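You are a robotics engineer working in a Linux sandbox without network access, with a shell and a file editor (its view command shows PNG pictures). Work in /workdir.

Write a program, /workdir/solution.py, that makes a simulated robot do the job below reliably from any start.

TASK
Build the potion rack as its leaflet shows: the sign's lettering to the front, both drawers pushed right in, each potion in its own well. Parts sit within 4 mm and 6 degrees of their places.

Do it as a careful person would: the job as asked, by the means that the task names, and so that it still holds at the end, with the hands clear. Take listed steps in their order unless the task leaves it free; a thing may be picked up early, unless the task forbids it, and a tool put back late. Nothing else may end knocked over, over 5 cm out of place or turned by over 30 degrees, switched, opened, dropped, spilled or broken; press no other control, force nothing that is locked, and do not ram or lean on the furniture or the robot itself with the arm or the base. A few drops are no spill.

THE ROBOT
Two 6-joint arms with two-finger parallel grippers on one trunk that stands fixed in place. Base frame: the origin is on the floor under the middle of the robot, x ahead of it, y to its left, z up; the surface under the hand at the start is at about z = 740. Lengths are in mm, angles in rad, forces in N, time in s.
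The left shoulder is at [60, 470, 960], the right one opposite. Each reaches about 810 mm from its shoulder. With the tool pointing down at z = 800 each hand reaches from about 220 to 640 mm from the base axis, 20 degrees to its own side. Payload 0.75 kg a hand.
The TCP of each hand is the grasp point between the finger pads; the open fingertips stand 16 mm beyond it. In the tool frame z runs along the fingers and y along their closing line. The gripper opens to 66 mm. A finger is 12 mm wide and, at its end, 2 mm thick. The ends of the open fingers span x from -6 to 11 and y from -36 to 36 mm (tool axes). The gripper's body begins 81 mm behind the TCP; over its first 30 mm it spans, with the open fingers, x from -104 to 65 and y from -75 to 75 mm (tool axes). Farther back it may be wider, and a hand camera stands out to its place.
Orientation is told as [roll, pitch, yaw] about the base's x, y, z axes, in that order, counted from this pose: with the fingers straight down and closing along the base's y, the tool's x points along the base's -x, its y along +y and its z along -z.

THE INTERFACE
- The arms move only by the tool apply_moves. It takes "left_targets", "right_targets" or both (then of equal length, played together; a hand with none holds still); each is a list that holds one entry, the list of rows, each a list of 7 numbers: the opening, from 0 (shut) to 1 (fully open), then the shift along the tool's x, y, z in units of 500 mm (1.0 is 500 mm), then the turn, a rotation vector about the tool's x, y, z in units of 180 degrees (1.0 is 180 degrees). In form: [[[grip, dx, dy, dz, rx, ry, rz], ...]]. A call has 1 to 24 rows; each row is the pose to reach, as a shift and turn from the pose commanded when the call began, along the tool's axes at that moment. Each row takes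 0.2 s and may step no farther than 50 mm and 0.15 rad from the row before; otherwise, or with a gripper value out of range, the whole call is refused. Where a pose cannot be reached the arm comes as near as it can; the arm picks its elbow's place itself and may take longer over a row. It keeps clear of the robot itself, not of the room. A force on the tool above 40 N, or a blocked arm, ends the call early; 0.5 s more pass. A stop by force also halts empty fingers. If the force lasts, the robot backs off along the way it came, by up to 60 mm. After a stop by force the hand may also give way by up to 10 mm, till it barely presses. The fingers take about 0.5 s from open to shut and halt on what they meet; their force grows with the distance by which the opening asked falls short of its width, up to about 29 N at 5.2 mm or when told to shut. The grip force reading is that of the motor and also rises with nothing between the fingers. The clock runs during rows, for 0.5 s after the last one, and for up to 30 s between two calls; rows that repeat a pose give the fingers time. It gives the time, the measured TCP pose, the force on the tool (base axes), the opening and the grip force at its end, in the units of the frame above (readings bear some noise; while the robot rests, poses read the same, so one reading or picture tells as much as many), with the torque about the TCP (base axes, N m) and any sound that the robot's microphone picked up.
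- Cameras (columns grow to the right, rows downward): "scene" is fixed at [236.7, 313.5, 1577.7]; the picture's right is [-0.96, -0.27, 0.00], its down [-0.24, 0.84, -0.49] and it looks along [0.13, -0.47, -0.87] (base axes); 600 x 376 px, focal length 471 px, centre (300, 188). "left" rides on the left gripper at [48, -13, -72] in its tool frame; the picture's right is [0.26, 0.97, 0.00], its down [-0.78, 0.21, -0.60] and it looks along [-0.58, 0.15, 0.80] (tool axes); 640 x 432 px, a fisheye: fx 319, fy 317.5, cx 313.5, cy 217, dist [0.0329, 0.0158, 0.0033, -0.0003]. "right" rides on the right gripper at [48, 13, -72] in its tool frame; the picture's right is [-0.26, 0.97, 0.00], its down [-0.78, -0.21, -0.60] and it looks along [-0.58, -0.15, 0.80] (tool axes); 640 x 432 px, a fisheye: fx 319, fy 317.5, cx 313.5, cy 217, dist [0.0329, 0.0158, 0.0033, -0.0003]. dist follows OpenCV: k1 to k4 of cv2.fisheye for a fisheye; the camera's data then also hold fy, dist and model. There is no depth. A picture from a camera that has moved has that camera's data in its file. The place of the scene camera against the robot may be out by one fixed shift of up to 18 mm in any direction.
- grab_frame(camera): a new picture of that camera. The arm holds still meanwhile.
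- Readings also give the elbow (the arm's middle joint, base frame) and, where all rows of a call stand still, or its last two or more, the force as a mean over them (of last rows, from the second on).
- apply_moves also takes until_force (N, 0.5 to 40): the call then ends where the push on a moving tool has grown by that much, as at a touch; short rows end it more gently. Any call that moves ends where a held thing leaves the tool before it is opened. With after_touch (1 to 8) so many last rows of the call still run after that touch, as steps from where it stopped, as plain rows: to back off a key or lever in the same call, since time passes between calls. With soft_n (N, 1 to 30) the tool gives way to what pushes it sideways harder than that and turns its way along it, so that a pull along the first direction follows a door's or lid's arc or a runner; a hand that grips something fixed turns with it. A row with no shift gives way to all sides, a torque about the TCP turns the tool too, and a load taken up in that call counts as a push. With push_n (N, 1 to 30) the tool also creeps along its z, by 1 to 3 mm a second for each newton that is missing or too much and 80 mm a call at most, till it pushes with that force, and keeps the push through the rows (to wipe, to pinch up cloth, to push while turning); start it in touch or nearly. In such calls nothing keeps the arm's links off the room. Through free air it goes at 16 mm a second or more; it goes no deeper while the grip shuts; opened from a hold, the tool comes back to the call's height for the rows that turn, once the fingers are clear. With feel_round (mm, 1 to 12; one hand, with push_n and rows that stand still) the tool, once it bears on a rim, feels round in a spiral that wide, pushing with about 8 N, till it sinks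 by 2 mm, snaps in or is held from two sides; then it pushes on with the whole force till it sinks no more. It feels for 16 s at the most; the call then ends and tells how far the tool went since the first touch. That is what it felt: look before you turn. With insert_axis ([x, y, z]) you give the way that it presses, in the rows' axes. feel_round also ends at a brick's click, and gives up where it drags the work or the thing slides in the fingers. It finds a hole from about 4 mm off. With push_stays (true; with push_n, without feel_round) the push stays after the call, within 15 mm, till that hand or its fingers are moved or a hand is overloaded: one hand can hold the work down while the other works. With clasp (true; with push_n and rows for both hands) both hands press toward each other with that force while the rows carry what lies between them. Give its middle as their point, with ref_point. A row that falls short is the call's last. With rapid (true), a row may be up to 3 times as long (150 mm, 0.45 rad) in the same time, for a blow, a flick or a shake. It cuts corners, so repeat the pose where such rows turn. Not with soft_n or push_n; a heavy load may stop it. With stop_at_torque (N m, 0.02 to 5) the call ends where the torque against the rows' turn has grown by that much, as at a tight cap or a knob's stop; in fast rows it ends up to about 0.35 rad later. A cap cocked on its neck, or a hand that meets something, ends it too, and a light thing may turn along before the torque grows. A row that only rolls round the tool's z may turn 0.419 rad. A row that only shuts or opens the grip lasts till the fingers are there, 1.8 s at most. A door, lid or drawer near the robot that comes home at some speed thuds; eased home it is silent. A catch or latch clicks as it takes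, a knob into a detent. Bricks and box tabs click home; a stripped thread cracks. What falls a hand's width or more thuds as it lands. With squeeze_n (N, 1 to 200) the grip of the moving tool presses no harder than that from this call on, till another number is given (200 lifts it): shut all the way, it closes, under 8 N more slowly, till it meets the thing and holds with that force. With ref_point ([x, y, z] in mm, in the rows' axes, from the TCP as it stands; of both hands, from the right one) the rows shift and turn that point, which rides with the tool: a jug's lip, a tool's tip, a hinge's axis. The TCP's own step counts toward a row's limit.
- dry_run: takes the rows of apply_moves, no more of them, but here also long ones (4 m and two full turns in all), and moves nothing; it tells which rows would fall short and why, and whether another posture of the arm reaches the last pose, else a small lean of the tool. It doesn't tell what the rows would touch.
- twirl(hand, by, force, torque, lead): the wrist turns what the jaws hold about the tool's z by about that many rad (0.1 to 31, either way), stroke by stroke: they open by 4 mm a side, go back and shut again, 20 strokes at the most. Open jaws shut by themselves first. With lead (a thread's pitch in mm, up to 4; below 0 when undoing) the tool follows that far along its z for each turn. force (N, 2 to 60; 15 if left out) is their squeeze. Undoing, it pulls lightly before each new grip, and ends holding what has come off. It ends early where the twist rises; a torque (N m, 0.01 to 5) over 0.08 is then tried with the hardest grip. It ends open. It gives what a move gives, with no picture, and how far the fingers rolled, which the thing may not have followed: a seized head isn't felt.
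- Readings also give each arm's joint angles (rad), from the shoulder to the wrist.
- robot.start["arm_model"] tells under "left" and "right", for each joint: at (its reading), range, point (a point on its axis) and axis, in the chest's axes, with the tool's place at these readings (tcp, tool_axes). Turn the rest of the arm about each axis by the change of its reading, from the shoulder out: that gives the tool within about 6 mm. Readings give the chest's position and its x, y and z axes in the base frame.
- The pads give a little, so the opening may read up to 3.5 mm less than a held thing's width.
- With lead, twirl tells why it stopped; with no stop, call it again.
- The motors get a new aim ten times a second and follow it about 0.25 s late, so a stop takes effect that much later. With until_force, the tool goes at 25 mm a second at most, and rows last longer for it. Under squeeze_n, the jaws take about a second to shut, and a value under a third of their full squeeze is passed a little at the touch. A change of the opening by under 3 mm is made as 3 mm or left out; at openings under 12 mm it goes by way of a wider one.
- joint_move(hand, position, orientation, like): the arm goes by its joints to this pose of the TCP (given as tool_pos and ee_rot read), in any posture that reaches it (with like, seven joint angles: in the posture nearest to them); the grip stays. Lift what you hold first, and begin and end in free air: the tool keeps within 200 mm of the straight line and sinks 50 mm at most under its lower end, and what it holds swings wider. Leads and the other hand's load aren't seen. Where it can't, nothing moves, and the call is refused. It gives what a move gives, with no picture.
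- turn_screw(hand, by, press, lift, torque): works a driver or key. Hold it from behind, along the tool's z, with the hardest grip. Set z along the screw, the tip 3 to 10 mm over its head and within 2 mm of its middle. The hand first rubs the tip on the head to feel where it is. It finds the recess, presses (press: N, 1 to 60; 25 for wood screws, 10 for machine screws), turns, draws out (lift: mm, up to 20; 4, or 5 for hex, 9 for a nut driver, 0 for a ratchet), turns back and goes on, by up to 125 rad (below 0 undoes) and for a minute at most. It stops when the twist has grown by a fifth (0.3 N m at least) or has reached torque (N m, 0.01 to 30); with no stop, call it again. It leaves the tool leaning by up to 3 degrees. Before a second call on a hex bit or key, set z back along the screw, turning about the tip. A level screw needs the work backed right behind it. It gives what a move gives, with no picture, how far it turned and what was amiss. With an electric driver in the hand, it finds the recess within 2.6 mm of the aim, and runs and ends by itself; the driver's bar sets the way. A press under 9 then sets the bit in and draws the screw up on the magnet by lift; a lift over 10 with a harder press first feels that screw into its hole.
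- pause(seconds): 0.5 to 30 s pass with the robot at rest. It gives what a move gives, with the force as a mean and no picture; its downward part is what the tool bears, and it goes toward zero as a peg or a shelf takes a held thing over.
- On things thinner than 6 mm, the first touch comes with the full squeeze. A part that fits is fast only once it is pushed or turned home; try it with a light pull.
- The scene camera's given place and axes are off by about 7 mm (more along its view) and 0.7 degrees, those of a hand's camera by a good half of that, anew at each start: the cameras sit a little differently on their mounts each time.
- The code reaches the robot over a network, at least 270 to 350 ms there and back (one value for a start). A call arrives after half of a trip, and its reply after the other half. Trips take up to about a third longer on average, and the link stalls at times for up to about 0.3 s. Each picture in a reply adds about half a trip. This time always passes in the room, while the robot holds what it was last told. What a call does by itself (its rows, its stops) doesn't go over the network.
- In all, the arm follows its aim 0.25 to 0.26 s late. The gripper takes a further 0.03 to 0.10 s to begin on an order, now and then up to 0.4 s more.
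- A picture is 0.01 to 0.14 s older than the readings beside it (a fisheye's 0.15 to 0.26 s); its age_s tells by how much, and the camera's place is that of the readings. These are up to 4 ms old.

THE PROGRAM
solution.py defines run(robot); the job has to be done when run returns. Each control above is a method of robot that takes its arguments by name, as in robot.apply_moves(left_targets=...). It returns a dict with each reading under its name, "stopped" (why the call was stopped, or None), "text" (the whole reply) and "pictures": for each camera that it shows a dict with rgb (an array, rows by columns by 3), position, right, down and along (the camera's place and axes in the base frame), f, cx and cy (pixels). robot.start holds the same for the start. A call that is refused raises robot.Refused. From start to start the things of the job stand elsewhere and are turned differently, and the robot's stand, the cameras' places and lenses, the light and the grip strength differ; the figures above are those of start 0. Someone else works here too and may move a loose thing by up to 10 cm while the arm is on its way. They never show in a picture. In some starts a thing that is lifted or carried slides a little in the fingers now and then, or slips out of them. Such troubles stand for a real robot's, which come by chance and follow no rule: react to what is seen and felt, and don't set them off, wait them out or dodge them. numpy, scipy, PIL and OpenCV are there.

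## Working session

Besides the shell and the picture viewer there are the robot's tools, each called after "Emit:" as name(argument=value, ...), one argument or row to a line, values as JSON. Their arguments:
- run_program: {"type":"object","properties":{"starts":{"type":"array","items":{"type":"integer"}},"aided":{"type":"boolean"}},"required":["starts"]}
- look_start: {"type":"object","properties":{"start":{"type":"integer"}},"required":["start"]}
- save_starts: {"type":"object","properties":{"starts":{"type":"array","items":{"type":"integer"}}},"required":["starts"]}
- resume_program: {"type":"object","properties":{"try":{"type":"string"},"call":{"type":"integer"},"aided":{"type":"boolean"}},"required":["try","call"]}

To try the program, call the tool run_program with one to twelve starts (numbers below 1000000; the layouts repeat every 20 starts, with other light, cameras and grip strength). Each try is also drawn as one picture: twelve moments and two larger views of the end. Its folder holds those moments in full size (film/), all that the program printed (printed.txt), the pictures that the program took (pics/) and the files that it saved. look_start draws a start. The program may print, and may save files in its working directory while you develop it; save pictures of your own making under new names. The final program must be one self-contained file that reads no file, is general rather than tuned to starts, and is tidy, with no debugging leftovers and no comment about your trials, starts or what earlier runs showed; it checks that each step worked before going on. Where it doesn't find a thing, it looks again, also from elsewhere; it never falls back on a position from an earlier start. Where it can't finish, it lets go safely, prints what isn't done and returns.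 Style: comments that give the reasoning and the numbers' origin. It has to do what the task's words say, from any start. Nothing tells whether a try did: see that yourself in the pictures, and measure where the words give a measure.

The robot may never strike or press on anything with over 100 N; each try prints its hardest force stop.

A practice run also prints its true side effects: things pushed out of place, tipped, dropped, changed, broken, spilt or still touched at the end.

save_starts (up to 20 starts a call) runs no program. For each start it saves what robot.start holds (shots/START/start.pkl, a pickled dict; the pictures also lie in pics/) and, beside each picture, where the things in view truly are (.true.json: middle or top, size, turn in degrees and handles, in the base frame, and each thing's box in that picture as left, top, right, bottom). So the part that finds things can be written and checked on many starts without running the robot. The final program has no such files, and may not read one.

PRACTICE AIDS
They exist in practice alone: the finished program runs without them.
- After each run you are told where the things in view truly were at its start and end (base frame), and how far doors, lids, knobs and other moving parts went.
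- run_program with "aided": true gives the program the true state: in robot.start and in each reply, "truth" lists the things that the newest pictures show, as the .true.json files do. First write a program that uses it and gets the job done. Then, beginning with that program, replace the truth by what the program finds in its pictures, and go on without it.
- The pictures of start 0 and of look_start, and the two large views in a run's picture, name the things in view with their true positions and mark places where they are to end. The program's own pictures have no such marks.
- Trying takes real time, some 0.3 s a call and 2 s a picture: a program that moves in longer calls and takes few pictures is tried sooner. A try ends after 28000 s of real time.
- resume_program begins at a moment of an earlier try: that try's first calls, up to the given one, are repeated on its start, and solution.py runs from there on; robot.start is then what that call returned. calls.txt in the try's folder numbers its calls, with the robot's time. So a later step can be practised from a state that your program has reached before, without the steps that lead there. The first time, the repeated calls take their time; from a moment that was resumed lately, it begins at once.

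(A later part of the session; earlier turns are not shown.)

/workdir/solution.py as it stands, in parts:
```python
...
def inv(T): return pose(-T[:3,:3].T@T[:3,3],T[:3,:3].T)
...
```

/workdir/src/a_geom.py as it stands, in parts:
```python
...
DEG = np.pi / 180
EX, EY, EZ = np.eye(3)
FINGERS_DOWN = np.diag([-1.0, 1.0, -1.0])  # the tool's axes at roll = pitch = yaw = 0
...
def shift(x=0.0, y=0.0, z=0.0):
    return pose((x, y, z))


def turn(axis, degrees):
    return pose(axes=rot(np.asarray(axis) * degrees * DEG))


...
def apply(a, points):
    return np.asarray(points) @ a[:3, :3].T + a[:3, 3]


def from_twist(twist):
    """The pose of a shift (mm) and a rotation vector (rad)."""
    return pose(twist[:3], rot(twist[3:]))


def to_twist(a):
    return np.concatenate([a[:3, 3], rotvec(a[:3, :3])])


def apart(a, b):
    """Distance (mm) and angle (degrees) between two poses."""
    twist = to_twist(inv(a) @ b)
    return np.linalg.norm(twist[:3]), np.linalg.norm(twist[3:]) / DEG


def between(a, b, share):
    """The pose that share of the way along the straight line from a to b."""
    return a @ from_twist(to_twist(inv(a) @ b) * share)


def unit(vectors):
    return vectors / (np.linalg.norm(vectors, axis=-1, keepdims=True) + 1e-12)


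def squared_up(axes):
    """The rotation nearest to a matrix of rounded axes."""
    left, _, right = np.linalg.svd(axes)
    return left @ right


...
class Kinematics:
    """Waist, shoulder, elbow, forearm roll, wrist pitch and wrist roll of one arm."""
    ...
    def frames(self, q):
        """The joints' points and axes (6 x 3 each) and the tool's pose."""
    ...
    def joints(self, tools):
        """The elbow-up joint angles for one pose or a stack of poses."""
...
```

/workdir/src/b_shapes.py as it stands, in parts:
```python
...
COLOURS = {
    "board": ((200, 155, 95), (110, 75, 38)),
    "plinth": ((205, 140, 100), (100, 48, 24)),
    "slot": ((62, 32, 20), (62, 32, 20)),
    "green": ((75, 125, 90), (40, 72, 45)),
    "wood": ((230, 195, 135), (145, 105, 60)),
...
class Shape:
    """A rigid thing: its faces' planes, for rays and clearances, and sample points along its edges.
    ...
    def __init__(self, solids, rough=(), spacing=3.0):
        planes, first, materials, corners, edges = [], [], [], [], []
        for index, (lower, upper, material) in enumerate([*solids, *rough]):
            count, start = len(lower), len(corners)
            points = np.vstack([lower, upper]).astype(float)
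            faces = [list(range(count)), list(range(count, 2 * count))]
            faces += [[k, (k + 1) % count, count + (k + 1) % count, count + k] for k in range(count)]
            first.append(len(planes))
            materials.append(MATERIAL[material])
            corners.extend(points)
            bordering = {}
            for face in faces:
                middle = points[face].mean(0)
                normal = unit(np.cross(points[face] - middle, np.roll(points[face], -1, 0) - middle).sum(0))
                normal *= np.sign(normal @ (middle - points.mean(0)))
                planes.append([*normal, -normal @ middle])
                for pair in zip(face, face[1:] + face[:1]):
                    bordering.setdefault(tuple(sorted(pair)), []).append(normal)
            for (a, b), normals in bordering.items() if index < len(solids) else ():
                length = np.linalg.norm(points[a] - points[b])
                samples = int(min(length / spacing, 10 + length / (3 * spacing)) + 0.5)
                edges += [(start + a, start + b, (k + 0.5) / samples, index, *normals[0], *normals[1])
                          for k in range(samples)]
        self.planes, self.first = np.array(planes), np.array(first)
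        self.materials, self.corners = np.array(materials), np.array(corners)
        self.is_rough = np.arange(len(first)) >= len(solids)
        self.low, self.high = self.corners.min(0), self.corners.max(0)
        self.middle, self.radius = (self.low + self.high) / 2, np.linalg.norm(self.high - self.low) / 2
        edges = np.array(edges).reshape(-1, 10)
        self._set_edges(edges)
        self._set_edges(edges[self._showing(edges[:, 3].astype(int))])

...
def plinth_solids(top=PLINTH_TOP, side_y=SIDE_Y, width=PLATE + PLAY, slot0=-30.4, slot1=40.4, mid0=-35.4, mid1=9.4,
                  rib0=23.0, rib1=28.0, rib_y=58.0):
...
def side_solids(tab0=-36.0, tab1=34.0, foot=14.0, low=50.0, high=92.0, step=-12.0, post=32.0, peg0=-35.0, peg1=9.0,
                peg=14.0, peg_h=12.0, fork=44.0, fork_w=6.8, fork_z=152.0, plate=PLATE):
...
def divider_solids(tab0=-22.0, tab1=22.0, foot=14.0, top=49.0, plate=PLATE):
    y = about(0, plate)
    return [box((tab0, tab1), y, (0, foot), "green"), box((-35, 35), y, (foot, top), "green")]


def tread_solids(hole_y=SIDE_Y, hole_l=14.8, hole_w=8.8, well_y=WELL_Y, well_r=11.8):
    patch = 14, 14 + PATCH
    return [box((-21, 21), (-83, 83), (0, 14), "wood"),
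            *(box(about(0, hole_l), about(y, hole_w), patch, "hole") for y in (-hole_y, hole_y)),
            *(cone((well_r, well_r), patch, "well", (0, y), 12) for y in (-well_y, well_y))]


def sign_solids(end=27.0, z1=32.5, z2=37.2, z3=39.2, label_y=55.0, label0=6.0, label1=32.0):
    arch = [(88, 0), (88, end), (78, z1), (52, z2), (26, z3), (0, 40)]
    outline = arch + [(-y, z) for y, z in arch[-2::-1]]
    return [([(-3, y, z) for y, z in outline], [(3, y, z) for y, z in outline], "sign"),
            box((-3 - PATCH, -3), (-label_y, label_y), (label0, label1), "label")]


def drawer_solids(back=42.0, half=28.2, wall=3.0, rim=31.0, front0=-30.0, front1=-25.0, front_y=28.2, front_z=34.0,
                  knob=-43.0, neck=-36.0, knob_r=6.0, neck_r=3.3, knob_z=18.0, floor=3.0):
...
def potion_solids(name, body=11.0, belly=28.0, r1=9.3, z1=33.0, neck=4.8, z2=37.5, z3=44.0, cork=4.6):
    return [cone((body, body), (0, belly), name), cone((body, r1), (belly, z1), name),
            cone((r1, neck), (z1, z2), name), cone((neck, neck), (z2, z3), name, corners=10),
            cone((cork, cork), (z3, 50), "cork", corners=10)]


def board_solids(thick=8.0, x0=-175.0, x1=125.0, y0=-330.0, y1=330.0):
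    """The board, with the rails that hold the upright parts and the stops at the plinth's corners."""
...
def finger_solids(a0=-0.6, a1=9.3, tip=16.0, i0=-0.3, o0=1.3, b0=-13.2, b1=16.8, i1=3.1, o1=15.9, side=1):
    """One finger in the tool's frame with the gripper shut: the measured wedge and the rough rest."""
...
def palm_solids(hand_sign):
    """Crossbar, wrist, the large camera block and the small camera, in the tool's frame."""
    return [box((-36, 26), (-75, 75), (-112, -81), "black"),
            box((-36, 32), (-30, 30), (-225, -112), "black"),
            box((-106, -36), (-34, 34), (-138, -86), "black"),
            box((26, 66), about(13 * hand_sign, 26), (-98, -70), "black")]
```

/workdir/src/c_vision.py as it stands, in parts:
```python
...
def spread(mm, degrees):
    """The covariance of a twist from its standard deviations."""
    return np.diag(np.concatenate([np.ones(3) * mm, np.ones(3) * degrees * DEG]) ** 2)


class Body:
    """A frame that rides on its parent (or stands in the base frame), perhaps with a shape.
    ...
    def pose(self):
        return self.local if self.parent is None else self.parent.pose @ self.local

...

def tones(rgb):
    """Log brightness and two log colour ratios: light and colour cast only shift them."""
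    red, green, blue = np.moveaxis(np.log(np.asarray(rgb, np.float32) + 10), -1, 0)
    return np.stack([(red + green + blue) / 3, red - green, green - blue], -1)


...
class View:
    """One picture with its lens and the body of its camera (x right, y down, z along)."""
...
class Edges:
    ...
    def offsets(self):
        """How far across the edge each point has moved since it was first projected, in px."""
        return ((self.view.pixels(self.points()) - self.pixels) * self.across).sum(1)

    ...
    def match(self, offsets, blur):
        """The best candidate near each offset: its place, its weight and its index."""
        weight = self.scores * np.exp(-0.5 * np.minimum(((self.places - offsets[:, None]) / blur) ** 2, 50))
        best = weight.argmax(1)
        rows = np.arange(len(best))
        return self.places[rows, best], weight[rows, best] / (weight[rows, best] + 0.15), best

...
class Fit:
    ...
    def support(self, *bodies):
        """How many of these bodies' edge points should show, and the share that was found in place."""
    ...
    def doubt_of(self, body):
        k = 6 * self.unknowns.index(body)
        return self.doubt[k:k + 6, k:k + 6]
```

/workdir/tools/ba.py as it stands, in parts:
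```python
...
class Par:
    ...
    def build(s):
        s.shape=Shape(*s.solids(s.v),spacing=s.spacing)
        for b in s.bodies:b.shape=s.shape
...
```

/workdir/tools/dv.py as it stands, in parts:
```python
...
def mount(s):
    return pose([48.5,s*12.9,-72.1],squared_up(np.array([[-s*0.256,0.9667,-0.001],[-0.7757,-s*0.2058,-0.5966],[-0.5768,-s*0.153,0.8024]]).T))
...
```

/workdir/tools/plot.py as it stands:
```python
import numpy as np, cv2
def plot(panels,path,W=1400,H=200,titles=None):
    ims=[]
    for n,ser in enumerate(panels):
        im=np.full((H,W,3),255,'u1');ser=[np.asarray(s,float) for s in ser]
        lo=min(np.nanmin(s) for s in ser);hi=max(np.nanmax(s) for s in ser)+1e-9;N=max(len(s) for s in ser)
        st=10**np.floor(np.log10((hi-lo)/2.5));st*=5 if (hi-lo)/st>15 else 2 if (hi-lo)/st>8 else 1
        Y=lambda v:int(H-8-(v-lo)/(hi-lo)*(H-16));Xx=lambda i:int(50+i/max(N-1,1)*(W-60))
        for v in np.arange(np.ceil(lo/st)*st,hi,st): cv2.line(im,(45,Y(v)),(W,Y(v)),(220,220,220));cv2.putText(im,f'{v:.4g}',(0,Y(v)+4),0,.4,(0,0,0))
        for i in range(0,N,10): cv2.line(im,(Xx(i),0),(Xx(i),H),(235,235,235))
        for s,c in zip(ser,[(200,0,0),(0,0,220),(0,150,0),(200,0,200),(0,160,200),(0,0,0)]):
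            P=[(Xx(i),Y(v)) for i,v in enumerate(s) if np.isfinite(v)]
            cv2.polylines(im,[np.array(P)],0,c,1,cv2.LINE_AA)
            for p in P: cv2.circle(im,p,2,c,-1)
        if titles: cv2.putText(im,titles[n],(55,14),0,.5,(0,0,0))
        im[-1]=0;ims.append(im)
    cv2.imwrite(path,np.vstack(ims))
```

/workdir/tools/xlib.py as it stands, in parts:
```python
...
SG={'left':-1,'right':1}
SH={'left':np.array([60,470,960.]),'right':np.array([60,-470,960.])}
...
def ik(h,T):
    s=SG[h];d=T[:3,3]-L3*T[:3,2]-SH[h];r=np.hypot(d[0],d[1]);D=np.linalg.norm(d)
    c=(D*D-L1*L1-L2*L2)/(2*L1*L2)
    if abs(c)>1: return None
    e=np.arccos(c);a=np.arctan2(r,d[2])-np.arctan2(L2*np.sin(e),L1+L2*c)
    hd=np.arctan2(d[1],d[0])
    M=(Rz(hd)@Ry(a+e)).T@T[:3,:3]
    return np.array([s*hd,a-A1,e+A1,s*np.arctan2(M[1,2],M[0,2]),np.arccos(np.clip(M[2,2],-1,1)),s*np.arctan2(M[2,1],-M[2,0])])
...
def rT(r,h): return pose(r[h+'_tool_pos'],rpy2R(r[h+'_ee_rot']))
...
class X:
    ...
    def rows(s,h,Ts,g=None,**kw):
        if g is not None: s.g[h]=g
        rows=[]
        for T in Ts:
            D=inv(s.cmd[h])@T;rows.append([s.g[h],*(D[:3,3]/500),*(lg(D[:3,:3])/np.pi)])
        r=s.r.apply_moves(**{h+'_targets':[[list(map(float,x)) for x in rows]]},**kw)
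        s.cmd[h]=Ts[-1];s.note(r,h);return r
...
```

```bash
cd /workdir
cat > tmp/t.py <<'E'
from xlib import *
import sys; sys.path.insert(0,'src')
np.set_printoptions(precision=1,suppress=True,linewidth=190)
for f in ('004_start11','005_start11','005_start5'):
  d=pickle.load(open(f'runs/{f}/data.pkl','rb'))
  for h in SG:
    prev=None;rows=[]
    for l in d['log']:
        if not isinstance(l,dict) or l['h']!=h: continue
        q=ik(h,rT(l['r'],h));c=ik(h,l['cmd'])
        if q is None or c is None: continue
        if prev is not None: rows.append(np.r_[(c-q)*1e3,(c-prev)*1e3,np.hypot(*(l['cmd'][:2,3]-SH[h][:2]))])
        prev=c
    if not rows: continue
    R=np.array(rows);print(f,h,len(R))
    for j in range(6):
        print('  j',j,*[f"{s:+d}: {R[R[:,6+j]*s>25,j].mean():6.1f} sd {R[R[:,6+j]*s>25,j].std():4.1f} n {(R[:,6+j]*s>25).sum():2d}" for s in (1,-1) if (R[:,6+j]*s>25).any()])
    m=R[:,7]<-50;print('   up',sorted(zip(R[m,12].round(),R[m,1].round())))
    m=R[:,7]>50;print('   dn',sorted(zip(R[m,12].round(),R[m,1].round())))
E
./py tmp/t.py | sed 's/np.float64//g'
```

```text
004_start11 left 34
  j 0 +1:    3.2 sd  0.7 n  8 -1:   -3.0 sd  1.3 n 10
  j 1 +1:   -2.9 sd  3.7 n 11 -1:  -42.1 sd  6.9 n  7
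  j 2 +1:    4.2 sd  2.5 n  9 -1:  -16.2 sd  8.1 n  9
  j 3 +1:    4.3 sd  4.4 n  8 -1:   -3.9 sd  3.5 n  6
  j 4 +1:    8.7 sd  5.0 n  7 -1:   -7.8 sd  3.0 n  9
  j 5 +1:    3.4 sd  5.7 n 10 -1:   -5.6 sd  3.9 n  8
   up [((304.0), (-33.0)), ((364.0), (-35.0)), ((425.0), (-39.0)), ((434.0), (-45.0)), ((434.0), (-43.0)), ((556.0), (-44.0)), ((606.0), (-55.0))]
   dn [((419.0), (-1.0)), ((437.0), (0.0)), ((449.0), (-4.0)), ((449.0), (-2.0)), ((452.0), (-2.0)), ((472.0), (-6.0)), ((517.0), (-6.0)), ((566.0), (-8.0)), ((638.0), (5.0)), ((644.0), (-6.0))]
004_start11 right 125
  j 0 +1:    2.9 sd  1.7 n  5 -1:   -3.3 sd  1.8 n  3
  j 1 +1:   -3.4 sd  2.4 n  7 -1:  -38.8 sd  7.5 n  8
  j 2 +1:    4.1 sd  2.0 n  7 -1:  -15.1 sd  6.4 n  6
  j 3 +1:    5.5 sd  1.6 n  5 -1:   -2.7 sd  3.7 n  9
  j 4 +1:    5.9 sd  2.1 n  8 -1:   -6.2 sd  3.9 n 11
  j 5 +1:    4.1 sd  8.0 n  7 -1:   -3.1 sd  3.3 n  9
   up [((348.0), (-30.0)), ((408.0), (-41.0)), ((448.0), (-33.0)), ((448.0), (-33.0)), ((448.0), (-32.0)), ((457.0), (-42.0)), ((526.0), (-48.0)), ((530.0), (-52.0))]
   dn [((422.0), (-6.0)), ((448.0), (-1.0)), ((448.0), (-1.0)), ((448.0), (-0.0)), ((467.0), (-5.0)), ((491.0), (-4.0)), ((556.0), (-6.0))]
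005_start11 right 61
  j 0
  j 1
  j 2
  j 3 +1:    6.3 sd  1.5 n  2 -1:   -2.5 sd  1.6 n  2
  j 4 +1:    9.4 sd  1.1 n  2 -1:   -1.6 sd  1.9 n  2
  j 5 +1:    5.6 sd  0.8 n  2 -1:   -6.7 sd  1.4 n  2
   up []
   dn []
005_start5 left 61
  j 0
  j 1
  j 2
  j 3 +1:    2.8 sd  1.3 n  2 -1:   -2.0 sd  0.9 n  2
  j 4 +1:    2.5 sd  2.0 n  2 -1:  -14.3 sd  0.5 n  2
  j 5 +1:    0.2 sd  1.1 n  2 -1:   -3.6 sd  0.7 n  2
   up []
   dn []
```

```bash
cd /workdir && mkdir -p exp && cat > tools/build.py <<'E'
import sys,glob,re,os
os.chdir('/workdir')
files=sorted(glob.glob('src/[a-y]_*.py'))
out=''
for f in files:
    t=open(f).read()
    t=re.sub(r'^from [a-y]_\w+ import \*\n+','',t,flags=re.M)
    out+=('\n\n' if out else '')+t
for name in sys.argv[1:]:
    out+='\n\n'+re.sub(r'^from [a-y]_\w+ import \*\n+','',open(f'exp/{name}.py').read(),flags=re.M)
open('solution.py','w').write(out)
compile(out,'solution.py','exec');print(len(out.splitlines()),'lines')
E
cat > src/d_arm.py <<'E'
from c_vision import *

# ----------------------------------------------------------------------------
# One arm: where its hand truly is, and how to bring it somewhere
# ----------------------------------------------------------------------------

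OPENING = 66.0
FINGER_SHAPES = {side: Shape(*finger_solids(side=side), spacing=1.5) for side in (-1, 1)}


class PoseError:
    """A Kalman filter for the difference between the hand's true pose and the one read from the motors.

    Its state: the joints' offsets (6), their give under the arm's weight (6), a shift of the shoulder (3)
    and a twist of the hand (6) that holds only near the posture of the last look.
    """

    PRIOR = np.concatenate([np.array([1.2, 1.5, 1.5, 3, 3, 3, 0, 2, 2, 3, 3, 3]) * DEG, [6, 6, 4],
                            [2, 2, 2], [0.5 * DEG] * 3]) ** 2
    NEAR = 0.5  # rad: over such a change of posture the local twist is forgotten

    def __init__(self, kinematics):
        self.kinematics = kinematics
        self.state, self.doubt, self.last = np.zeros(21), np.diag(self.PRIOR), np.zeros(6)

    def _levers(self, q):
        """The hand's lever about each joint against gravity, in arm lengths."""
        points, axes, tool = self.kinematics.frames(q)
        return (np.cross(apply(tool, (-15, 0, -110)) - points, -EZ) * axes).sum(1) / (600, 600, 400, 200, 200, 200)

    def _kept(self, q):
        return np.concatenate([np.ones(15), np.full(6, np.exp(-0.5 * ((q - self.last) ** 2).sum() / self.NEAR ** 2))])

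    def true_pose(self, q):
        state = self.state * self._kept(q)
        return (shift(*state[12:15]) @ self.kinematics.tool(q + state[:6] + state[6:12] * self._levers(q))
                @ from_twist(state[15:]))

    def joints_for(self, tool):
        """The joint readings at which the hand truly has this pose."""
        q = self.kinematics.joints(tool) - self.state[:6]
        for _ in range(3):
            q = self.kinematics.joints(tool @ inv(self.true_pose(q)) @ self.kinematics.tool(q))
        return q

    def _spread(self, q):
        kept, jacobian = self._kept(q), self.kinematics.jacobian(q + self.state[:6])
        doubt = self.doubt * np.outer(kept, kept) + np.diag(self.PRIOR * (1 - kept ** 2))
        doubt[15:, 15:] += spread(0.5, 0.12)  # the readings' noise
        shoulder = np.vstack([self.kinematics.tool(q)[:3, :3].T, np.zeros((3, 3))])
        return doubt, np.hstack([jacobian, jacobian * self._levers(q), shoulder, np.eye(6)])

    def doubt_at(self, q):
        doubt, effect = self._spread(q)
        return effect @ doubt @ effect.T

    def learn(self, q, tool, tool_doubt):
        """Takes in the outcome of a fit that began from true_pose(q) and doubt_at(q)."""
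        doubt, effect = self._spread(q)
        before = effect @ doubt @ effect.T
        gain = doubt @ effect.T @ np.linalg.inv(before)
        self.state, self.last = self.state * self._kept(q), q
        for _ in range(3):
            self.state = self.state + gain @ to_twist(inv(self.true_pose(q)) @ tool)
        self.doubt = doubt - gain @ (before - tool_doubt) @ gain.T


class Arm:
    # Measured in free air, for each joint, in rad: the command leads the reading by LEAD_UP while the angle
    # grows and by LEAD_DOWN while it shrinks. The shoulder's large figure is the arm's weight at 480 mm.
    LEAD_UP = np.array([3, -3.5, 4, 4, 6, 3.5]) / 1000
    LEAD_DOWN = np.array([-3, -40, -14, -3, -6, -4]) / 1000
    STIFFNESS = np.array([120, 165, 180, 70, 120, 20]) * 1000.0  # N mm / rad, from pressing on the board

    def __init__(self, robot, name):
        self.robot, self.name = robot, name
        self.kinematics = Kinematics(robot.start["arm_model"][name], robot.start["chest position"])
        self.error = PoseError(self.kinematics)
        self.hand = Body(name + " hand", np.eye(4), Shape([], palm_solids(self.kinematics.hand_sign)))
        self.fingers = [Body(name + " finger", np.eye(4), FINGER_SHAPES[side], self.hand) for side in (-1, 1)]
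        self.note(robot.start)
        self.camera = Body(name + " camera", inv(self.read) @ camera_pose(robot.start["pictures"][name]), None, self.hand)
        self.aim, self.opening, self.held = self.read, OPENING, None
        self.heading, self.trim = np.zeros(6), np.zeros((2, 6))

    @property
    def bodies(self):
        return [self.hand, *self.fingers]

    def note(self, reply):
        axes = Rotation.from_euler("xyz", reply[self.name + "_ee_rot"]).as_matrix() @ FINGERS_DOWN
        self.read = pose(reply[self.name + "_tool_pos"], axes)
        self.q = self.kinematics.joints(self.read)
        self.width, self.force = reply[self.name + "_width"], np.array(reply[self.name + "_wrist_force"])
        self.hand.local = self.error.true_pose(self.q)
        self.set_fingers(self.width)

    def set_fingers(self, width):
        for side, finger in zip((-1, 1), self.fingers):
            finger.local = shift(y=side * width / 2)

    def _lead(self, q):
        """What the command must be ahead of the reading to get the joints through their friction."""
        lever = np.linalg.norm((self.kinematics.tool(q)[:3, 3] - self.kinematics.shoulder)[:2])
        down = self.LEAD_DOWN * (1, 0.25 + 0.75 * lever / 480, 1, 1, 1, 1) + self.trim[0]
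        return down + (self.LEAD_UP + self.trim[1] - down) * (self.heading + 1) / 2

    def _send(self, aims, **options):
        """Plays the aims as rows, 24 to a call. Tells whether they ran to their end."""
        while aims:
            rows = [[self.opening / OPENING, *(to_twist(inv(self.aim) @ aim) / (500, 500, 500, np.pi, np.pi, np.pi)).tolist()]
                    for aim in aims[:24]]
            reply = self.robot.apply_moves(**{self.name + "_targets": [rows]}, **options)
            self.note(reply)
            if reply["stopped"]:
                self.aim = self.read
                return False
            self.aim, aims = aims[:24][-1], aims[24:]
        return True

    def play(self, postures, force=None, rest=1, **options):
        """Goes through the postures, one to a row. With force (N, base frame) it leans on what is in its way."""
        aims, previous = [], self.q
        for q in postures:
            if force is None:
                self.heading = np.clip(self.heading + (q - previous) / 0.002, -1, 1)
            previous, lead = q, self._lead(q)
            if force is not None:
                lead = lead + self.kinematics.jacobian(q)[:3].T @ (force @ self.kinematics.tool(q)[:3, :3]) / self.STIFFNESS
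            aim, last = self.kinematics.tool(q + lead), (aims or [self.aim])[-1]
            steps = int(max(np.divide(apart(last, aim), (45, 8)))) + 1  # a row may step 50 mm and 8.6 degrees
            aims += [between(last, aim, (k + 1) / steps) for k in range(steps)]
        return self._send(aims + aims[-1:] * rest, **options)

    def line(self, target, step=20.0):
        """Postures along the straight line to a true pose, step mm (or a third as many degrees) apart."""
        steps = int(max(np.divide(apart(self.hand.pose, target), (step, step / 3)))) + 1
        return [self.error.joints_for(between(self.hand.pose, target, (k + 1) / steps)) for k in range(steps)]

    def move(self, target, step=20.0):
        """A straight move through free air; what it misses by trims the leads."""
        postures = self.line(target, step)
        done = self.play(postures)
        miss = np.clip(postures[-1] - self.q, -0.015, 0.015)
        self.trim += 0.6 * miss * np.array([1 - self.heading, 1 + self.heading]) / 2
        self.trim = np.clip(self.trim, -0.015, 0.015)
        return done

    def settle(self, target, mm=1.0, degrees=0.6, tries=5):
        for _ in range(tries):
            if max(np.divide(apart(self.hand.pose, target), (mm, degrees))) < 1 or not self.move(target):
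                break

    def grip(self, opening, **options):
        self.opening = float(np.clip(opening, 0, OPENING))
        self._send([self.aim] * 3, **options)
E
python3 - <<'E'
import re
p='/workdir/src/c_vision.py';t=open(p).read()
t=t.replace('''def tones(rgb):''','''def camera_pose(picture):
    return pose(picture["position"], squared_up(np.column_stack([picture[axis] for axis in ("right", "down", "along")])))


def tones(rgb):''')
open(p,'w').write(t)
E
cat > exp/ctl.py <<'E'
import pickle
def P(x,y,z,r=0,p=0,w=0): return shift(x,y,z)@turn(EZ,w)@turn(EY,p)@turn(EX,r)@pose(axes=FINGERS_DOWN)
def run(robot):
    np.set_printoptions(precision=1,suppress=True,linewidth=190)
    L,R=Arm(robot,'left'),Arm(robot,'right')
    L.move(P(300,330,1030),40)
    rng=np.random.default_rng(0);log=[]
    for T0 in (P(434,-46,870,0,-25,0),P(330,-260,880,0,0,30),P(440,20,880,35,0,0)):
        R.move(T0,30)
        for k in range(14):
            d=unit(rng.standard_normal(3))*(30 if k%2 else 3)
            T=shift(*d)@T0
            e=[]
            for i in range(4):
                R.move(T,8);e.append(np.r_[R.hand.pose[:3,3]-T[:3,3],apart(T,R.hand.pose)[1]])
                log.append((R.error.joints_for(T),R.q,R.heading.copy(),R.trim.copy()))
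            print(d,*e)
        print(R.trim*1000)
    pickle.dump(log,open('log.pkl','wb'))
E
./py tools/build.py ctl
```

```text
863 lines
```

Emit:
run_program(
  starts=[7],
  aided=true,
)

```text
start 7: the program ran to its end; ended at 239 s after 172 calls; force stops 0; side effects: none; picture: runs/008_start7/film.png
truly, at the start (base frame, mm): stepped side middle [518.0, 276.0, 831.0], turned 0.0 degrees; bottle tread middle [378.0, 245.0, 756.0], turned -90.0 degrees; herb drawer middle [422.0, -151.0, 766.0], turned -80.0 degrees; stepped side middle [458.0, 264.0, 831.0], turned -180.0 degrees; bottle tread middle [300.0, 245.0, 756.0], turned -90.0 degrees; herb drawer middle [422.0, -248.0, 766.0], turned -105.0 degrees; drawer divider middle [488.0, 168.0, 773.0], turned -90.0 degrees; potions sign middle [521.0, -202.0, 769.0], turned -90.0 degrees; red potion middle [328.0, -227.0, 774.0], turned -90.0 degrees; yellow potion middle [328.0, -115.0, 774.0], turned -90.0 degrees; blue potion middle [303.0, -283.0, 774.0], turned -90.0 degrees; green potion middle [303.0, -171.0, 774.0], turned -90.0 degrees; potion rack plinth middle [428.0, 20.0, 764.0], turned -90.0 degrees; potion rack board middle [403.0, 20.0, 750.0], turned -90.0 degrees; potion rack leaflet middle [687.0, -77.0, 873.0], turned -84.0 degrees
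truly, at the end (base frame, mm): stepped side middle [518.0, 276.0, 831.0], turned 0.0 degrees; bottle tread middle [378.0, 245.0, 756.0], turned -90.0 degrees; herb drawer middle [422.0, -151.0, 766.0], turned -80.0 degrees; stepped side middle [458.0, 264.0, 831.0], turned -180.0 degrees; bottle tread middle [300.0, 245.0, 756.0], turned -90.0 degrees; herb drawer middle [422.0, -248.0, 766.0], turned -105.0 degrees; drawer divider middle [488.0, 168.0, 773.0], turned -90.0 degrees; potions sign middle [521.0, -202.0, 769.0], turned -90.0 degrees; red potion middle [328.0, -227.0, 774.0], turned -90.0 degrees; yellow potion middle [328.0, -115.0, 774.0], turned -90.0 degrees; blue potion middle [303.0, -283.0, 774.0], turned -90.0 degrees; green potion middle [303.0, -171.0, 774.0], turned -90.0 degrees; potion rack plinth middle [428.0, 20.0, 764.0], turned -90.0 degrees; potion rack board middle [403.0, 20.0, 750.0], turned -90.0 degrees; potion rack leaflet middle [687.0, -77.0, 873.0], turned -84.0 degrees
 2.5 0.6] [1.6 0.4 3.1 0.6] [1.3 0.5 2.8 0.5]
[ 13.7 -23.3 -13. ] [-1.   1.3  2.2  0.6] [-0.4  0.6  1.8  0.4] [1.4 1.9 2.6 0.6] [1.  0.5 1.8 0.4]
[-0.6 -1.6  2.4] [ 0.7 -1.3  0.9  0.3] [ 0.8 -0.1  1.8  0.4] [0.5 0.1 1.9 0.2] [0.3 0.  1.2 0.3]
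[-22.9  15.2 -12. ] [0.  0.9 2.6 0.5] [-0.3  0.8  2.2  0.5] [-0.8  1.2  1.6  0.3] [ 0.9 -0.8  1.5  0.1]
[2.2 1.8 0.9] [ 0.6 -0.2  0.6  0.5] [ 1.1 -0.1  0.9  0.6] [0.9 0.2 2.5 0.2] [1.1 0.3 1.3 0.5]
[-28.6   0.7   8.9] [0.9 0.2 1.4 0.5] [ 0.3 -0.4  1.5  0.4] [-2.  -0.2  0.8  0.3] [-1.1  0.4  0.8  0.2]
[ 1.4 -0.9  2.5] [0.4 0.1 2.1 0.3] [1.7 0.9 2.2 0.6] [1.5 0.8 2.  0.6] [-0.2  0.9  1.3  0.4]
[-22.7 -11.4  16. ] [1.1 0.3 1.2 0.6] [-0.4 -0.3  1.4  0.2] [-0.9 -0.6  0.9  0.2] [-0.4 -0.4  1.2  0.2]
[0.1 3.  0.3] [-1.   0.8  0.8  0.4] [0.1 0.3 1.3 0.3] [ 1.1 -0.2  1.7  0.3] [0.4 0.6 1.5 0.3]
[-14.4  -8.6 -24.9] [1.5 1.5 2.4 0.6] [0.7 0.8 1.7 0.4] [-0.2  0.1  1.1  0.4] [-0.7 -0.1  1.4  0.1]
[[  1.7  15.    6.3 -10.3   4.9   7.5]
 [ -0.4  15.   -1.8 -12.4  -4.6   9. ]]
[-2.5  1.2  1.1] [ 0.7 -0.6 -0.3  0.3] [ 0.2  0.1 -0.   0.3] [-0.7  0.5 -0.   0.2] [ 0.2 -0.5 -0.5  0.5]
[ 17.2 -10.   22.4] [-0.6  0.  -1.3  0.3] [0.1 0.3 2.3 0.3] [1.7 0.5 2.3 0.7] [ 0.3 -1.5 -1.2  0.5]
[-0.5  2.8 -0.8] [0.6 0.5 2.7 0.2] [0.  1.  0.5 0.3] [-1.1 -0.1 -2.   0.3] [0.9 1.3 1.5 0.3]
[-17.1   5.8  24. ] [ 0.9 -1.2 -0.3  0.3] [-0.6 -0.6  0.8  0.2] [-0.7  0.2  1.6  0.2] [0.1 0.8 0.9 0.1]
[ 0.3 -1.2 -2.7] [-1.2  0.8  0.4  0.2] [0.6 0.3 0.6 0.5] [ 1.1 -0.4 -0.3  0.2] [ 1.2 -0.6 -0.6  0.3]
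[-23.5   8.4  16.6] [ 0.4 -0.   1.5  0.2] [-0.7  1.2  2.1  0.6] [-1.4 -0.1 -0.8  0.2] [-1.3  0.2 -0.3  0.5]
[-0.4 -2.3  1.9] [-2.4 -1.  -0.6  0.5] [0.8 1.3 1.3 0.4] [1.3 0.5 1.  0.4] [ 0.4 -0.1  0.4  0.2]
[-24.1 -13.4  11.7] [ 0.1 -1.3  1.3  0.2] [ 0.  -0.4  2.   0.2] [-0.1 -0.2  1.3  0.2] [0.1 0.1 1.4 0.4]
[-2.9  0.5 -0.7] [-0.   0.6  1.4  0.5] [0.6 0.6 2.2 0.5] [ 2.  -1.   1.6  0.6] [0.7 0.7 2.8 0.4]
[13.6 -9.4 25.1] [-0.5  0.5  3.4  0.2] [ 0.  -0.1  2.2  0.2] [ 0.5 -0.   0.2  0.2] [ 0.6 -1.  -2.7  0.3]
[ 1.2 -1.3  2.4] [ 1.  -0.2  0.9  0.2] [-0.3 -0.  -2.1  0.3] [-1.3  0.6  0.6  0.3] [-1.3  0.9  2.1  0.5]
[13.5 15.7 21.7] [ 0.7 -0.5  2.9  0.3] [-0.3 -0.2  1.6  0.2] [-0.1  0.2  2.   0.2] [-0.1  0.8  2.3  0.2]
[2.  2.2 0.2] [-0.3 -0.2  1.   0.2] [ 0.6 -0.9 -0.8  0.4] [1.4 0.6 4.  0.3] [ 1.  -0.3  1.   0.2]
[-26.3  -2.5 -14.2] [1.3 0.1 2.3 0.2] [ 0.4 -0.1  0.6  0.3] [0.6 0.4 0.9 0.3] [0.6 0.7 1.3 0.3]
[[ 3.  15.   6.8 -0.   1.  -0.6]
 [-0.4 15.   2.  -6.2 -2.8 -1.7]]
```

```bash
cd /workdir && python3 - <<'E'
p='/workdir/src/d_arm.py';t=open(p).read()
t=t.replace('''        self.aim, self.opening, self.held = self.read, OPENING, None
        self.heading, self.trim = np.zeros(6), np.zeros((2, 6))
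''','''        self.opening, self.held = OPENING, None
        self.heading, self.trim = np.zeros(6), np.zeros((2, 6))
        self.aim, self.aim_is_exact = self.read, False
''')
t=t.replace('''                self.aim = self.read
                return False
''','''                self.aim, self.aim_is_exact = self.read, False
                return False
''')
t=t.replace('''    def play(self''','''    def resync(self):
        """Rows count from the commanded pose, which isn't told; a joint move on the spot sets it. Needs free air."""
        if not self.aim_is_exact:
            aim = self.kinematics.tool(self.q + self._lead(self.q))
            angles = Rotation.from_matrix(aim[:3, :3] @ FINGERS_DOWN).as_euler("xyz")
            try:
                self.note(self.robot.joint_move(hand=self.name, position=aim[:3, 3].tolist(), orientation=angles.tolist(),
                                                like=np.insert(self.q, 2, 0).tolist()))
                self.aim, self.aim_is_exact = aim, True
            except self.robot.Refused:
                pass  # the leads' trim makes up for it until the next chance

    def play(self''')
t=t.replace('''        self.trim += 0.6 * miss * np.array([1 - self.heading, 1 + self.heading]) / 2
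        self.trim = np.clip(self.trim, -0.015, 0.015)
''','''        self.trim = np.clip(self.trim + miss * (0.35 + 0.2 * np.outer((-1, 1), self.heading)), -0.025, 0.025)
''')
open(p,'w').write(t)
p='/workdir/src/b_shapes.py';t=open(p).read()
t=t.replace('''        planes, first, materials, corners, edges = [], [], [], [], []
''','''        planes, first, materials, corners, edges, wires = [], [], [], [], [], []
''')
t=t.replace('''            for (a, b), normals in bordering.items() if index < len(solids) else ():
                length = np.linalg.norm(points[a] - points[b])
                samples = int(min(length / spacing, 10 + length / (3 * spacing)) + 0.5)
''','''            for (a, b), normals in bordering.items():
                length = np.linalg.norm(points[a] - points[b])
                wires.extend(np.linspace(points[a], points[b], int(length / 7) + 2))
                samples = int(min(length / spacing, 10 + length / (3 * spacing)) + 0.5) if index < len(solids) else 0
''')
t=t.replace('''        self.is_rough =''','''        self.wires = np.array(wires)[np.unique(np.round(np.array(wires) / 3), axis=0, return_index=True)[1]]
        self.is_rough =''')
open(p,'w').write(t)
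E
cat > src/e_bench.py <<'E'
from d_arm import *

# ----------------------------------------------------------------------------
# What stands on the bench, and looking at it
# ----------------------------------------------------------------------------

SHAPES = {"side": Shape(side_solids()), "divider": Shape(divider_solids()), "tread": Shape(tread_solids()),
          "sign": Shape(sign_solids()), "drawer": Shape(drawer_solids()), "plinth": Shape(plinth_solids()),
          "board": Shape(*board_solids()),
          **{name: Shape(potion_solids(name), spacing=2.5) for name in COLOURS if "potion" in name}}


class Bench:
    def __init__(self, robot):
        self.robot = robot
        self.arms = [Arm(robot, "left"), Arm(robot, "right")]
        self.casts = {arm: np.zeros(3) for arm in self.arms}
        self.plinth = Body("plinth", np.eye(4), SHAPES["plinth"])
        self.board = Body("board", np.eye(4), SHAPES["board"], self.plinth)
        self.parts = []

    @property
    def things(self):
        return [self.board, self.plinth, *self.parts]

    @property
    def bodies(self):
        return self.things + [body for arm in self.arms for body in arm.bodies]

    def calibrate_camera(self, arm, picture):
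        """The fingers' outlines tell how the camera sits on its mount."""
        arm.camera.doubt = spread(2.5, 0.3)
        Fit([View(picture, arm.camera)], arm.fingers, arm.fingers).run()
        arm.camera.doubt = None

    def view(self, arm, picture=None):
        if picture is None:
            picture = self.robot.grab_frame(camera=arm.name)["pictures"][arm.name]
        return View(picture, arm.camera, self.casts[arm])

    def fit(self, views, measured=None):
        for arm in self.arms:
            arm.hand.local, arm.hand.doubt = arm.error.true_pose(arm.q), arm.error.doubt_at(arm.q)
        return Fit(views, self.bodies, self.things if measured is None else measured).run()

    def keep(self, fit):
        for arm in self.arms:
            if arm.hand in fit.unknowns:
                arm.error.learn(arm.q, arm.hand.local, fit.doubt_of(arm.hand))
            for view in fit.views:
                if view.camera is arm.camera:
                    self.casts[arm] = view.cast
        for part in self.parts:
            if part in fit.unknowns:
                part.doubt = fit.doubt_of(part) + part.drift

    def look(self, *arms):
        fit = self.fit([self.view(arm) for arm in arms])
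        self.keep(fit)
        return fit
E
cat > exp/dev.py <<'E'
import pickle, time
np.set_printoptions(precision=1,suppress=True,linewidth=200)
def P(x,y,z,r=0,p=0,w=0): return shift(x,y,z)@turn(EZ,w)@turn(EY,p)@turn(EX,r)@pose(axes=FINGERS_DOWN)
def tw(T): t=to_twist(T);return np.r_[t[:3],t[3:]/DEG]
def overlay(view,edges,scale=1.5):
    im=cv2.resize(np.clip(view.rgb[...,::-1],0,255).astype('u1'),None,fx=scale,fy=scale,interpolation=cv2.INTER_CUBIC)
    if edges is not None and len(edges.owner):
        off=edges.offsets();pl,w,_=edges.match(off,0.8)
        for p,ww in zip(edges.pixels+off[:,None]*edges.across,w):
            cv2.circle(im,tuple(((p+.5)*scale*16-8).astype(int)),16,(255,255,0) if ww>0.45 else (255,0,255),-1,cv2.LINE_AA,4)
    return im[::-1,::-1].copy() if view.bend is not None else im
NFIT=[0];SIGHTS=[]
_keep=Bench.keep
def keep(self,fit):
    NFIT[0]+=1
    for e in fit.edges:
        cv2.imwrite(f'fit{NFIT[0]:03d}_{e.view.camera.name.split()[0]}.jpg',overlay(e.view,e))
    for arm in self.arms:
        if arm.hand in fit.unknowns: SIGHTS.append((arm.name,arm.q,arm.hand.local.copy(),fit.doubt_of(arm.hand),arm.error.true_pose(arm.q),arm.hand.doubt))
    pickle.dump(SIGHTS,open('sights.pkl','wb'))
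    _keep(self,fit)
Bench.keep=keep
KIND={'stepped side':'side','drawer divider':'divider','bottle tread':'tread','herb drawer':'drawer','potions sign':'sign'}
def truthpose(t): return shift(t['centre'][0],t['centre'][1],t['foot_top_z'][0])@turn(EZ,t['yaw']+90)
def from_truth(robot):
    b=Bench(robot)
    for t in robot.start['truth']:
        n=KIND.get(t['name'],t['name'])
        if n=='potion rack plinth': b.plinth.local=truthpose(t)
        elif n in SHAPES:
            p=Body(n,truthpose(t),SHAPES[n],None,spread([.7,.7,.1],[.3,.3,.7]));p.drift=spread([.2,.2,0],[.1,.1,.2]);b.parts.append(p)
    for a in b.arms:
        b.calibrate_camera(a,robot.start['pictures'][a.name])
        f=b.fit([b.view(a,robot.start['pictures'][a.name])]);b.keep(f);print(a.name,f.support(*b.things),tw(inv(a.read)@a.hand.pose))
    for a in b.arms: a.resync()
    return b
def glide(arm,T):
    q0,q1=arm.q,arm.error.joints_for(T);n=int(np.abs(q1-q0).max()/0.07)+1
    arm.play([q0+(q1-q0)*(k+1)/n for k in range(n)],rest=2)
E
cat > exp/side1.py <<'E'
def run(robot):
    b=from_truth(robot);L,R=b.arms
    glide(R,P(300,-330,1030))
    side=min((p for p in b.parts if p.name=='side'),key=lambda p:p.pose[0,3])
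    G=shift(-22,0,36)@turn(EY,-25)@turn(EZ,180)@pose(axes=FINGERS_DOWN)@shift(-4.4,0,-10)
    print('q',L.error.joints_for(side.pose@G))
    L.opening=30
    glide(L,shift(z=130)@side.pose@G)
    L.move(side.pose@G@shift(z=-70));f=b.look(L);print(f.support(side),tw(side.pose))
    L.move(side.pose@G@shift(z=-35));f=b.look(L);print(f.support(side),tw(side.pose))
    L.move(side.pose@G,8);L.settle(side.pose@G);f=b.look(L);print('pre',tw(inv(side.pose@G)@L.hand.pose))
    L.grip(0);print('w',L.width)
    L.move(shift(z=40)@L.hand.pose,8)
    side.local,side.parent,side.doubt=inv(G),L.hand,spread([2,1,2],[2,3,2]);side.drift=spread([1,.3,1],[1,2,.5])
    f=b.look(L);print('hold',f.support(side),tw(G@side.local),np.sqrt(np.diag(f.doubt_of(side)))*[1,1,1,57,57,57])
    L.move(shift(z=70)@L.hand.pose)
    goal=b.plinth.pose@shift(6,66,6)
    def at(dx,dy,dz,pitch,roll=0,yaw=0,v=(-36,0,0)):
        return goal@shift(dx,dy,dz+14)@shift(*v)@turn(EZ,yaw)@turn(EY,-pitch)@turn(EX,roll)@shift(*-np.array(v))
    def rep(tag,look=True):
        if look: f=b.look(L)
        S=inv(goal)@side.pose
        print(tag,'vertex',apply(S,(-36,0,0))-(-36,0,14),'rot',tw(S)[3:],'hold',tw(G@side.local),'F',L.force,'w',L.width,f.support(side) if look else '')
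    glide(L,shift(z=90)@at(0,14,0,8)@inv(side.local))
    L.move(at(0,14,25,8)@inv(side.local));rep('hover')
    L.move(at(0,14,5,8)@inv(side.local),8);rep('hover')
    T=at(0,14,0,8)@inv(side.local)
    for F in (0,1,2,4,6,9,12,16):
        L.play([L.error.joints_for(T)]*2,force=-EZ*F);rep(f'F{F}')
    L.move(at(0,14,20,8)@inv(side.local),8);rep('up')
    for F in (2,4):
        L.move(at(8,5,15,8)@inv(side.local),8);rep('hover')
        L.move(at(8,5,3,8)@inv(side.local),4);rep('hover')
        H=inv(side.local)
        for y in (5,4,3,2,1,0,-1,-2,-3,-4,-6,-8):
            L.play([L.error.joints_for(at(8,y,0,8)@H)]*2,force=-EZ*F);rep(f'F{F} y{y}',y in(5,0,-4,-8))
        L.move(shift(z=25)@L.hand.pose,8);rep('up')
E
./py tools/build.py dev side1
```

```text
996 lines
```

Emit:
run_program(
  starts=[7],
  aided=true,
)

```text
start 7: the program ran to its end; ended at 116 s after 85 calls; force stops 0; side effects: pr side1 is still touched; picture: runs/009_start7/film.png
truly, at the start (base frame, mm): stepped side middle [518.0, 276.0, 831.0], turned 0.0 degrees; bottle tread middle [378.0, 245.0, 756.0], turned -90.0 degrees; herb drawer middle [422.0, -151.0, 766.0], turned -80.0 degrees; stepped side middle [458.0, 264.0, 831.0], turned -180.0 degrees; bottle tread middle [300.0, 245.0, 756.0], turned -90.0 degrees; herb drawer middle [422.0, -248.0, 766.0], turned -105.0 degrees; drawer divider middle [488.0, 168.0, 773.0], turned -90.0 degrees; potions sign middle [521.0, -202.0, 769.0], turned -90.0 degrees; red potion middle [328.0, -227.0, 774.0], turned -90.0 degrees; yellow potion middle [328.0, -115.0, 774.0], turned -90.0 degrees; blue potion middle [303.0, -283.0, 774.0], turned -90.0 degrees; green potion middle [303.0, -171.0, 774.0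], turned -90.0 degrees; potion rack plinth middle [428.0, 20.0, 764.0], turned -90.0 degrees; potion rack board middle [403.0, 20.0, 750.0], turned -90.0 degrees; potion rack leaflet middle [687.0, -77.0, 873.0], turned -84.0 degrees
truly, at the end (base frame, mm): stepped side middle [518.0, 276.0, 831.0], turned 0.0 degrees; bottle tread middle [378.0, 245.0, 756.0], turned -90.0 degrees; herb drawer middle [421.0, -151.0, 766.0], turned -80.0 degrees; stepped side middle [427.0, 84.0, 871.0], turned -90.0 degrees; bottle tread middle [300.0, 245.0, 756.0], turned -90.0 degrees; herb drawer middle [422.0, -248.0, 766.0], turned -105.0 degrees; drawer divider middle [488.0, 168.0, 773.0], turned -90.0 degrees; potions sign middle [521.0, -202.0, 769.0], turned -90.0 degrees; red potion middle [328.0, -227.0, 774.0], turned -90.0 degrees; yellow potion middle [328.0, -115.0, 774.0], turned -90.0 degrees; blue potion middle [303.0, -283.0, 774.0], turned -90.0 degrees; green potion middle [303.0, -171.0, 774.0], turned -90.0 degrees; potion rack plinth middle [428.0, 19.0, 764.0], turned -90.0 degrees; potion rack board middle [403.0, 20.0, 750.0], turned -90.0 degrees; potion rack leaflet middle [687.0, -77.0, 873.0], turned -84.0 degrees; tea towel middle [548.0, -453.0, 760.0], its own corners [[541.0, -586.0, 741.0], [607.0, -471.0, 742.0], [491.0, -348.0, 741.0], [520.0, -538.0, 759.0]], 23% lying open
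.8] rot [ 0.8 -7.9 -0.2] hold [-3.7 -0.1 -1.2  0.3  4.7 -0.2] F [-1.3  3.3  6.6] w 6.9 (84, np.float64(0.40476190476190477))
F2 y-6 vertex [ 3.9 -0.2 -7.6] rot [ 1.1 -7.2 -0.3] hold [-3.7 -0.1 -1.2  0.3  4.7 -0.2] F [-1.   5.3  1.1] w 6.9 
F2 y-8 vertex [ 4.6  0.2 -9.1] rot [ 1.4 -7.1  0. ] hold [-3.7  0.  -1.2  0.3  4.7 -0.1] F [-1.7  6.1  0.9] w 6.9 (74, np.float64(0.3918918918918919))
up vertex [ 3.5 -0.7 15.9] rot [ 1.5 -7.1 -0.2] hold [-3.7 -0.1 -1.2  0.2  4.7 -0.2] F [ 0.1  0.5 -2.5] w 6.9 (83, np.float64(0.37349397590361444))
hover vertex [ 9.5  5.7 15.6] rot [ 0. -8. -0.] hold [-3.7 -0.1 -1.1  0.2  4.7 -0.2] F [ 2.3 -4.  -1.1] w 6.9 (84, np.float64(0.4642857142857143))
hover vertex [8.3 6.2 2.4] rot [ 0.  -8.   0.4] hold [-3.7 -0.1 -1.2  0.2  4.7 -0.1] F [1.  0.7 1.2] w 6.9 (82, np.float64(0.4146341463414634))
F4 y5 vertex [ 7.7  6.6 -0.8] rot [ 0.2 -8.  -0.1] hold [-3.7 -0.1 -1.2  0.2  4.8 -0.2] F [-1.   0.5  9.7] w 6.9 (83, np.float64(0.43373493975903615))
F4 y4 vertex [ 7.9  6.3 -0.8] rot [ 0.3 -8.1 -0.2] hold [-3.7 -0.1 -1.2  0.2  4.8 -0.2] F [-0.3  0.3 10. ] w 6.9 
F4 y3 vertex [ 7.9  6.2 -0.8] rot [ 0.3 -8.1 -0.2] hold [-3.7 -0.1 -1.2  0.2  4.8 -0.2] F [-0.8  0.7 10. ] w 6.9 
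F4 y2 vertex [ 7.9  5.9 -0.8] rot [ 0.3 -8.1 -0.2] hold [-3.7 -0.1 -1.2  0.2  4.8 -0.2] F [-1.2  3.4 10.2] w 6.9 
F4 y1 vertex [ 8.1  5.5 -0.9] rot [ 0.3 -8.1 -0.2] hold [-3.7 -0.1 -1.2  0.2  4.8 -0.2] F [-1.6  3.1 10.7] w 6.9 
F4 y0 vertex [ 8.4  5.1 -0.9] rot [ 0.5 -7.9 -0.4] hold [-3.8  0.  -1.2  0.4  4.9 -0.2] F [-2.2  4.3 10.2] w 6.9 (79, np.float64(0.45569620253164556))
F4 y-1 vertex [ 9.2  4.3 -1. ] rot [ 0.5 -8.  -0.2] hold [-3.8  0.  -1.2  0.4  4.9 -0.2] F [-1.7  4.2 10.6] w 6.9 
F4 y-2 vertex [ 9.1  3.6 -0.9] rot [ 0.5 -8.  -0.2] hold [-3.8  0.  -1.2  0.4  4.9 -0.2] F [-2.1  4.6  9.6] w 6.9 
F4 y-3 vertex [ 9.4  2.8 -0.8] rot [ 0.6 -8.  -0.2] hold [-3.8  0.  -1.2  0.4  4.9 -0.2] F [-2.1  4.5  9.4] w 6.9 
F4 y-4 vertex [ 9.1  2.1 -0.9] rot [ 0.7 -7.9 -0.3] hold [-3.8  0.  -1.2  0.4  5.  -0.2] F [-0.3  4.8 10.1] w 6.9 (79, np.float64(0.45569620253164556))
F4 y-6 vertex [ 3.2  0.8 -9.2] rot [ 1.1 -7.  -0.2] hold [-3.8  0.  -1.2  0.4  5.  -0.2] F [-2.2  4.   2.9] w 6.9 
F4 y-8 vertex [ 3.9  0.2 -9.1] rot [ 1.3 -7.  -0. ] hold [-3.9  0.1 -1.3  0.4  5.  -0.1] F [-2.8  6.   4.8] w 6.9 (69, np.float64(0.43478260869565216))
up vertex [ 3.6 -0.3 15.8] rot [ 1.2 -7.  -0.1] hold [-3.8 -0.  -1.2  0.3  5.  -0.1] F [-0.1  1.1 -2.9] w 6.9 (78, np.float64(0.44871794871794873))
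```

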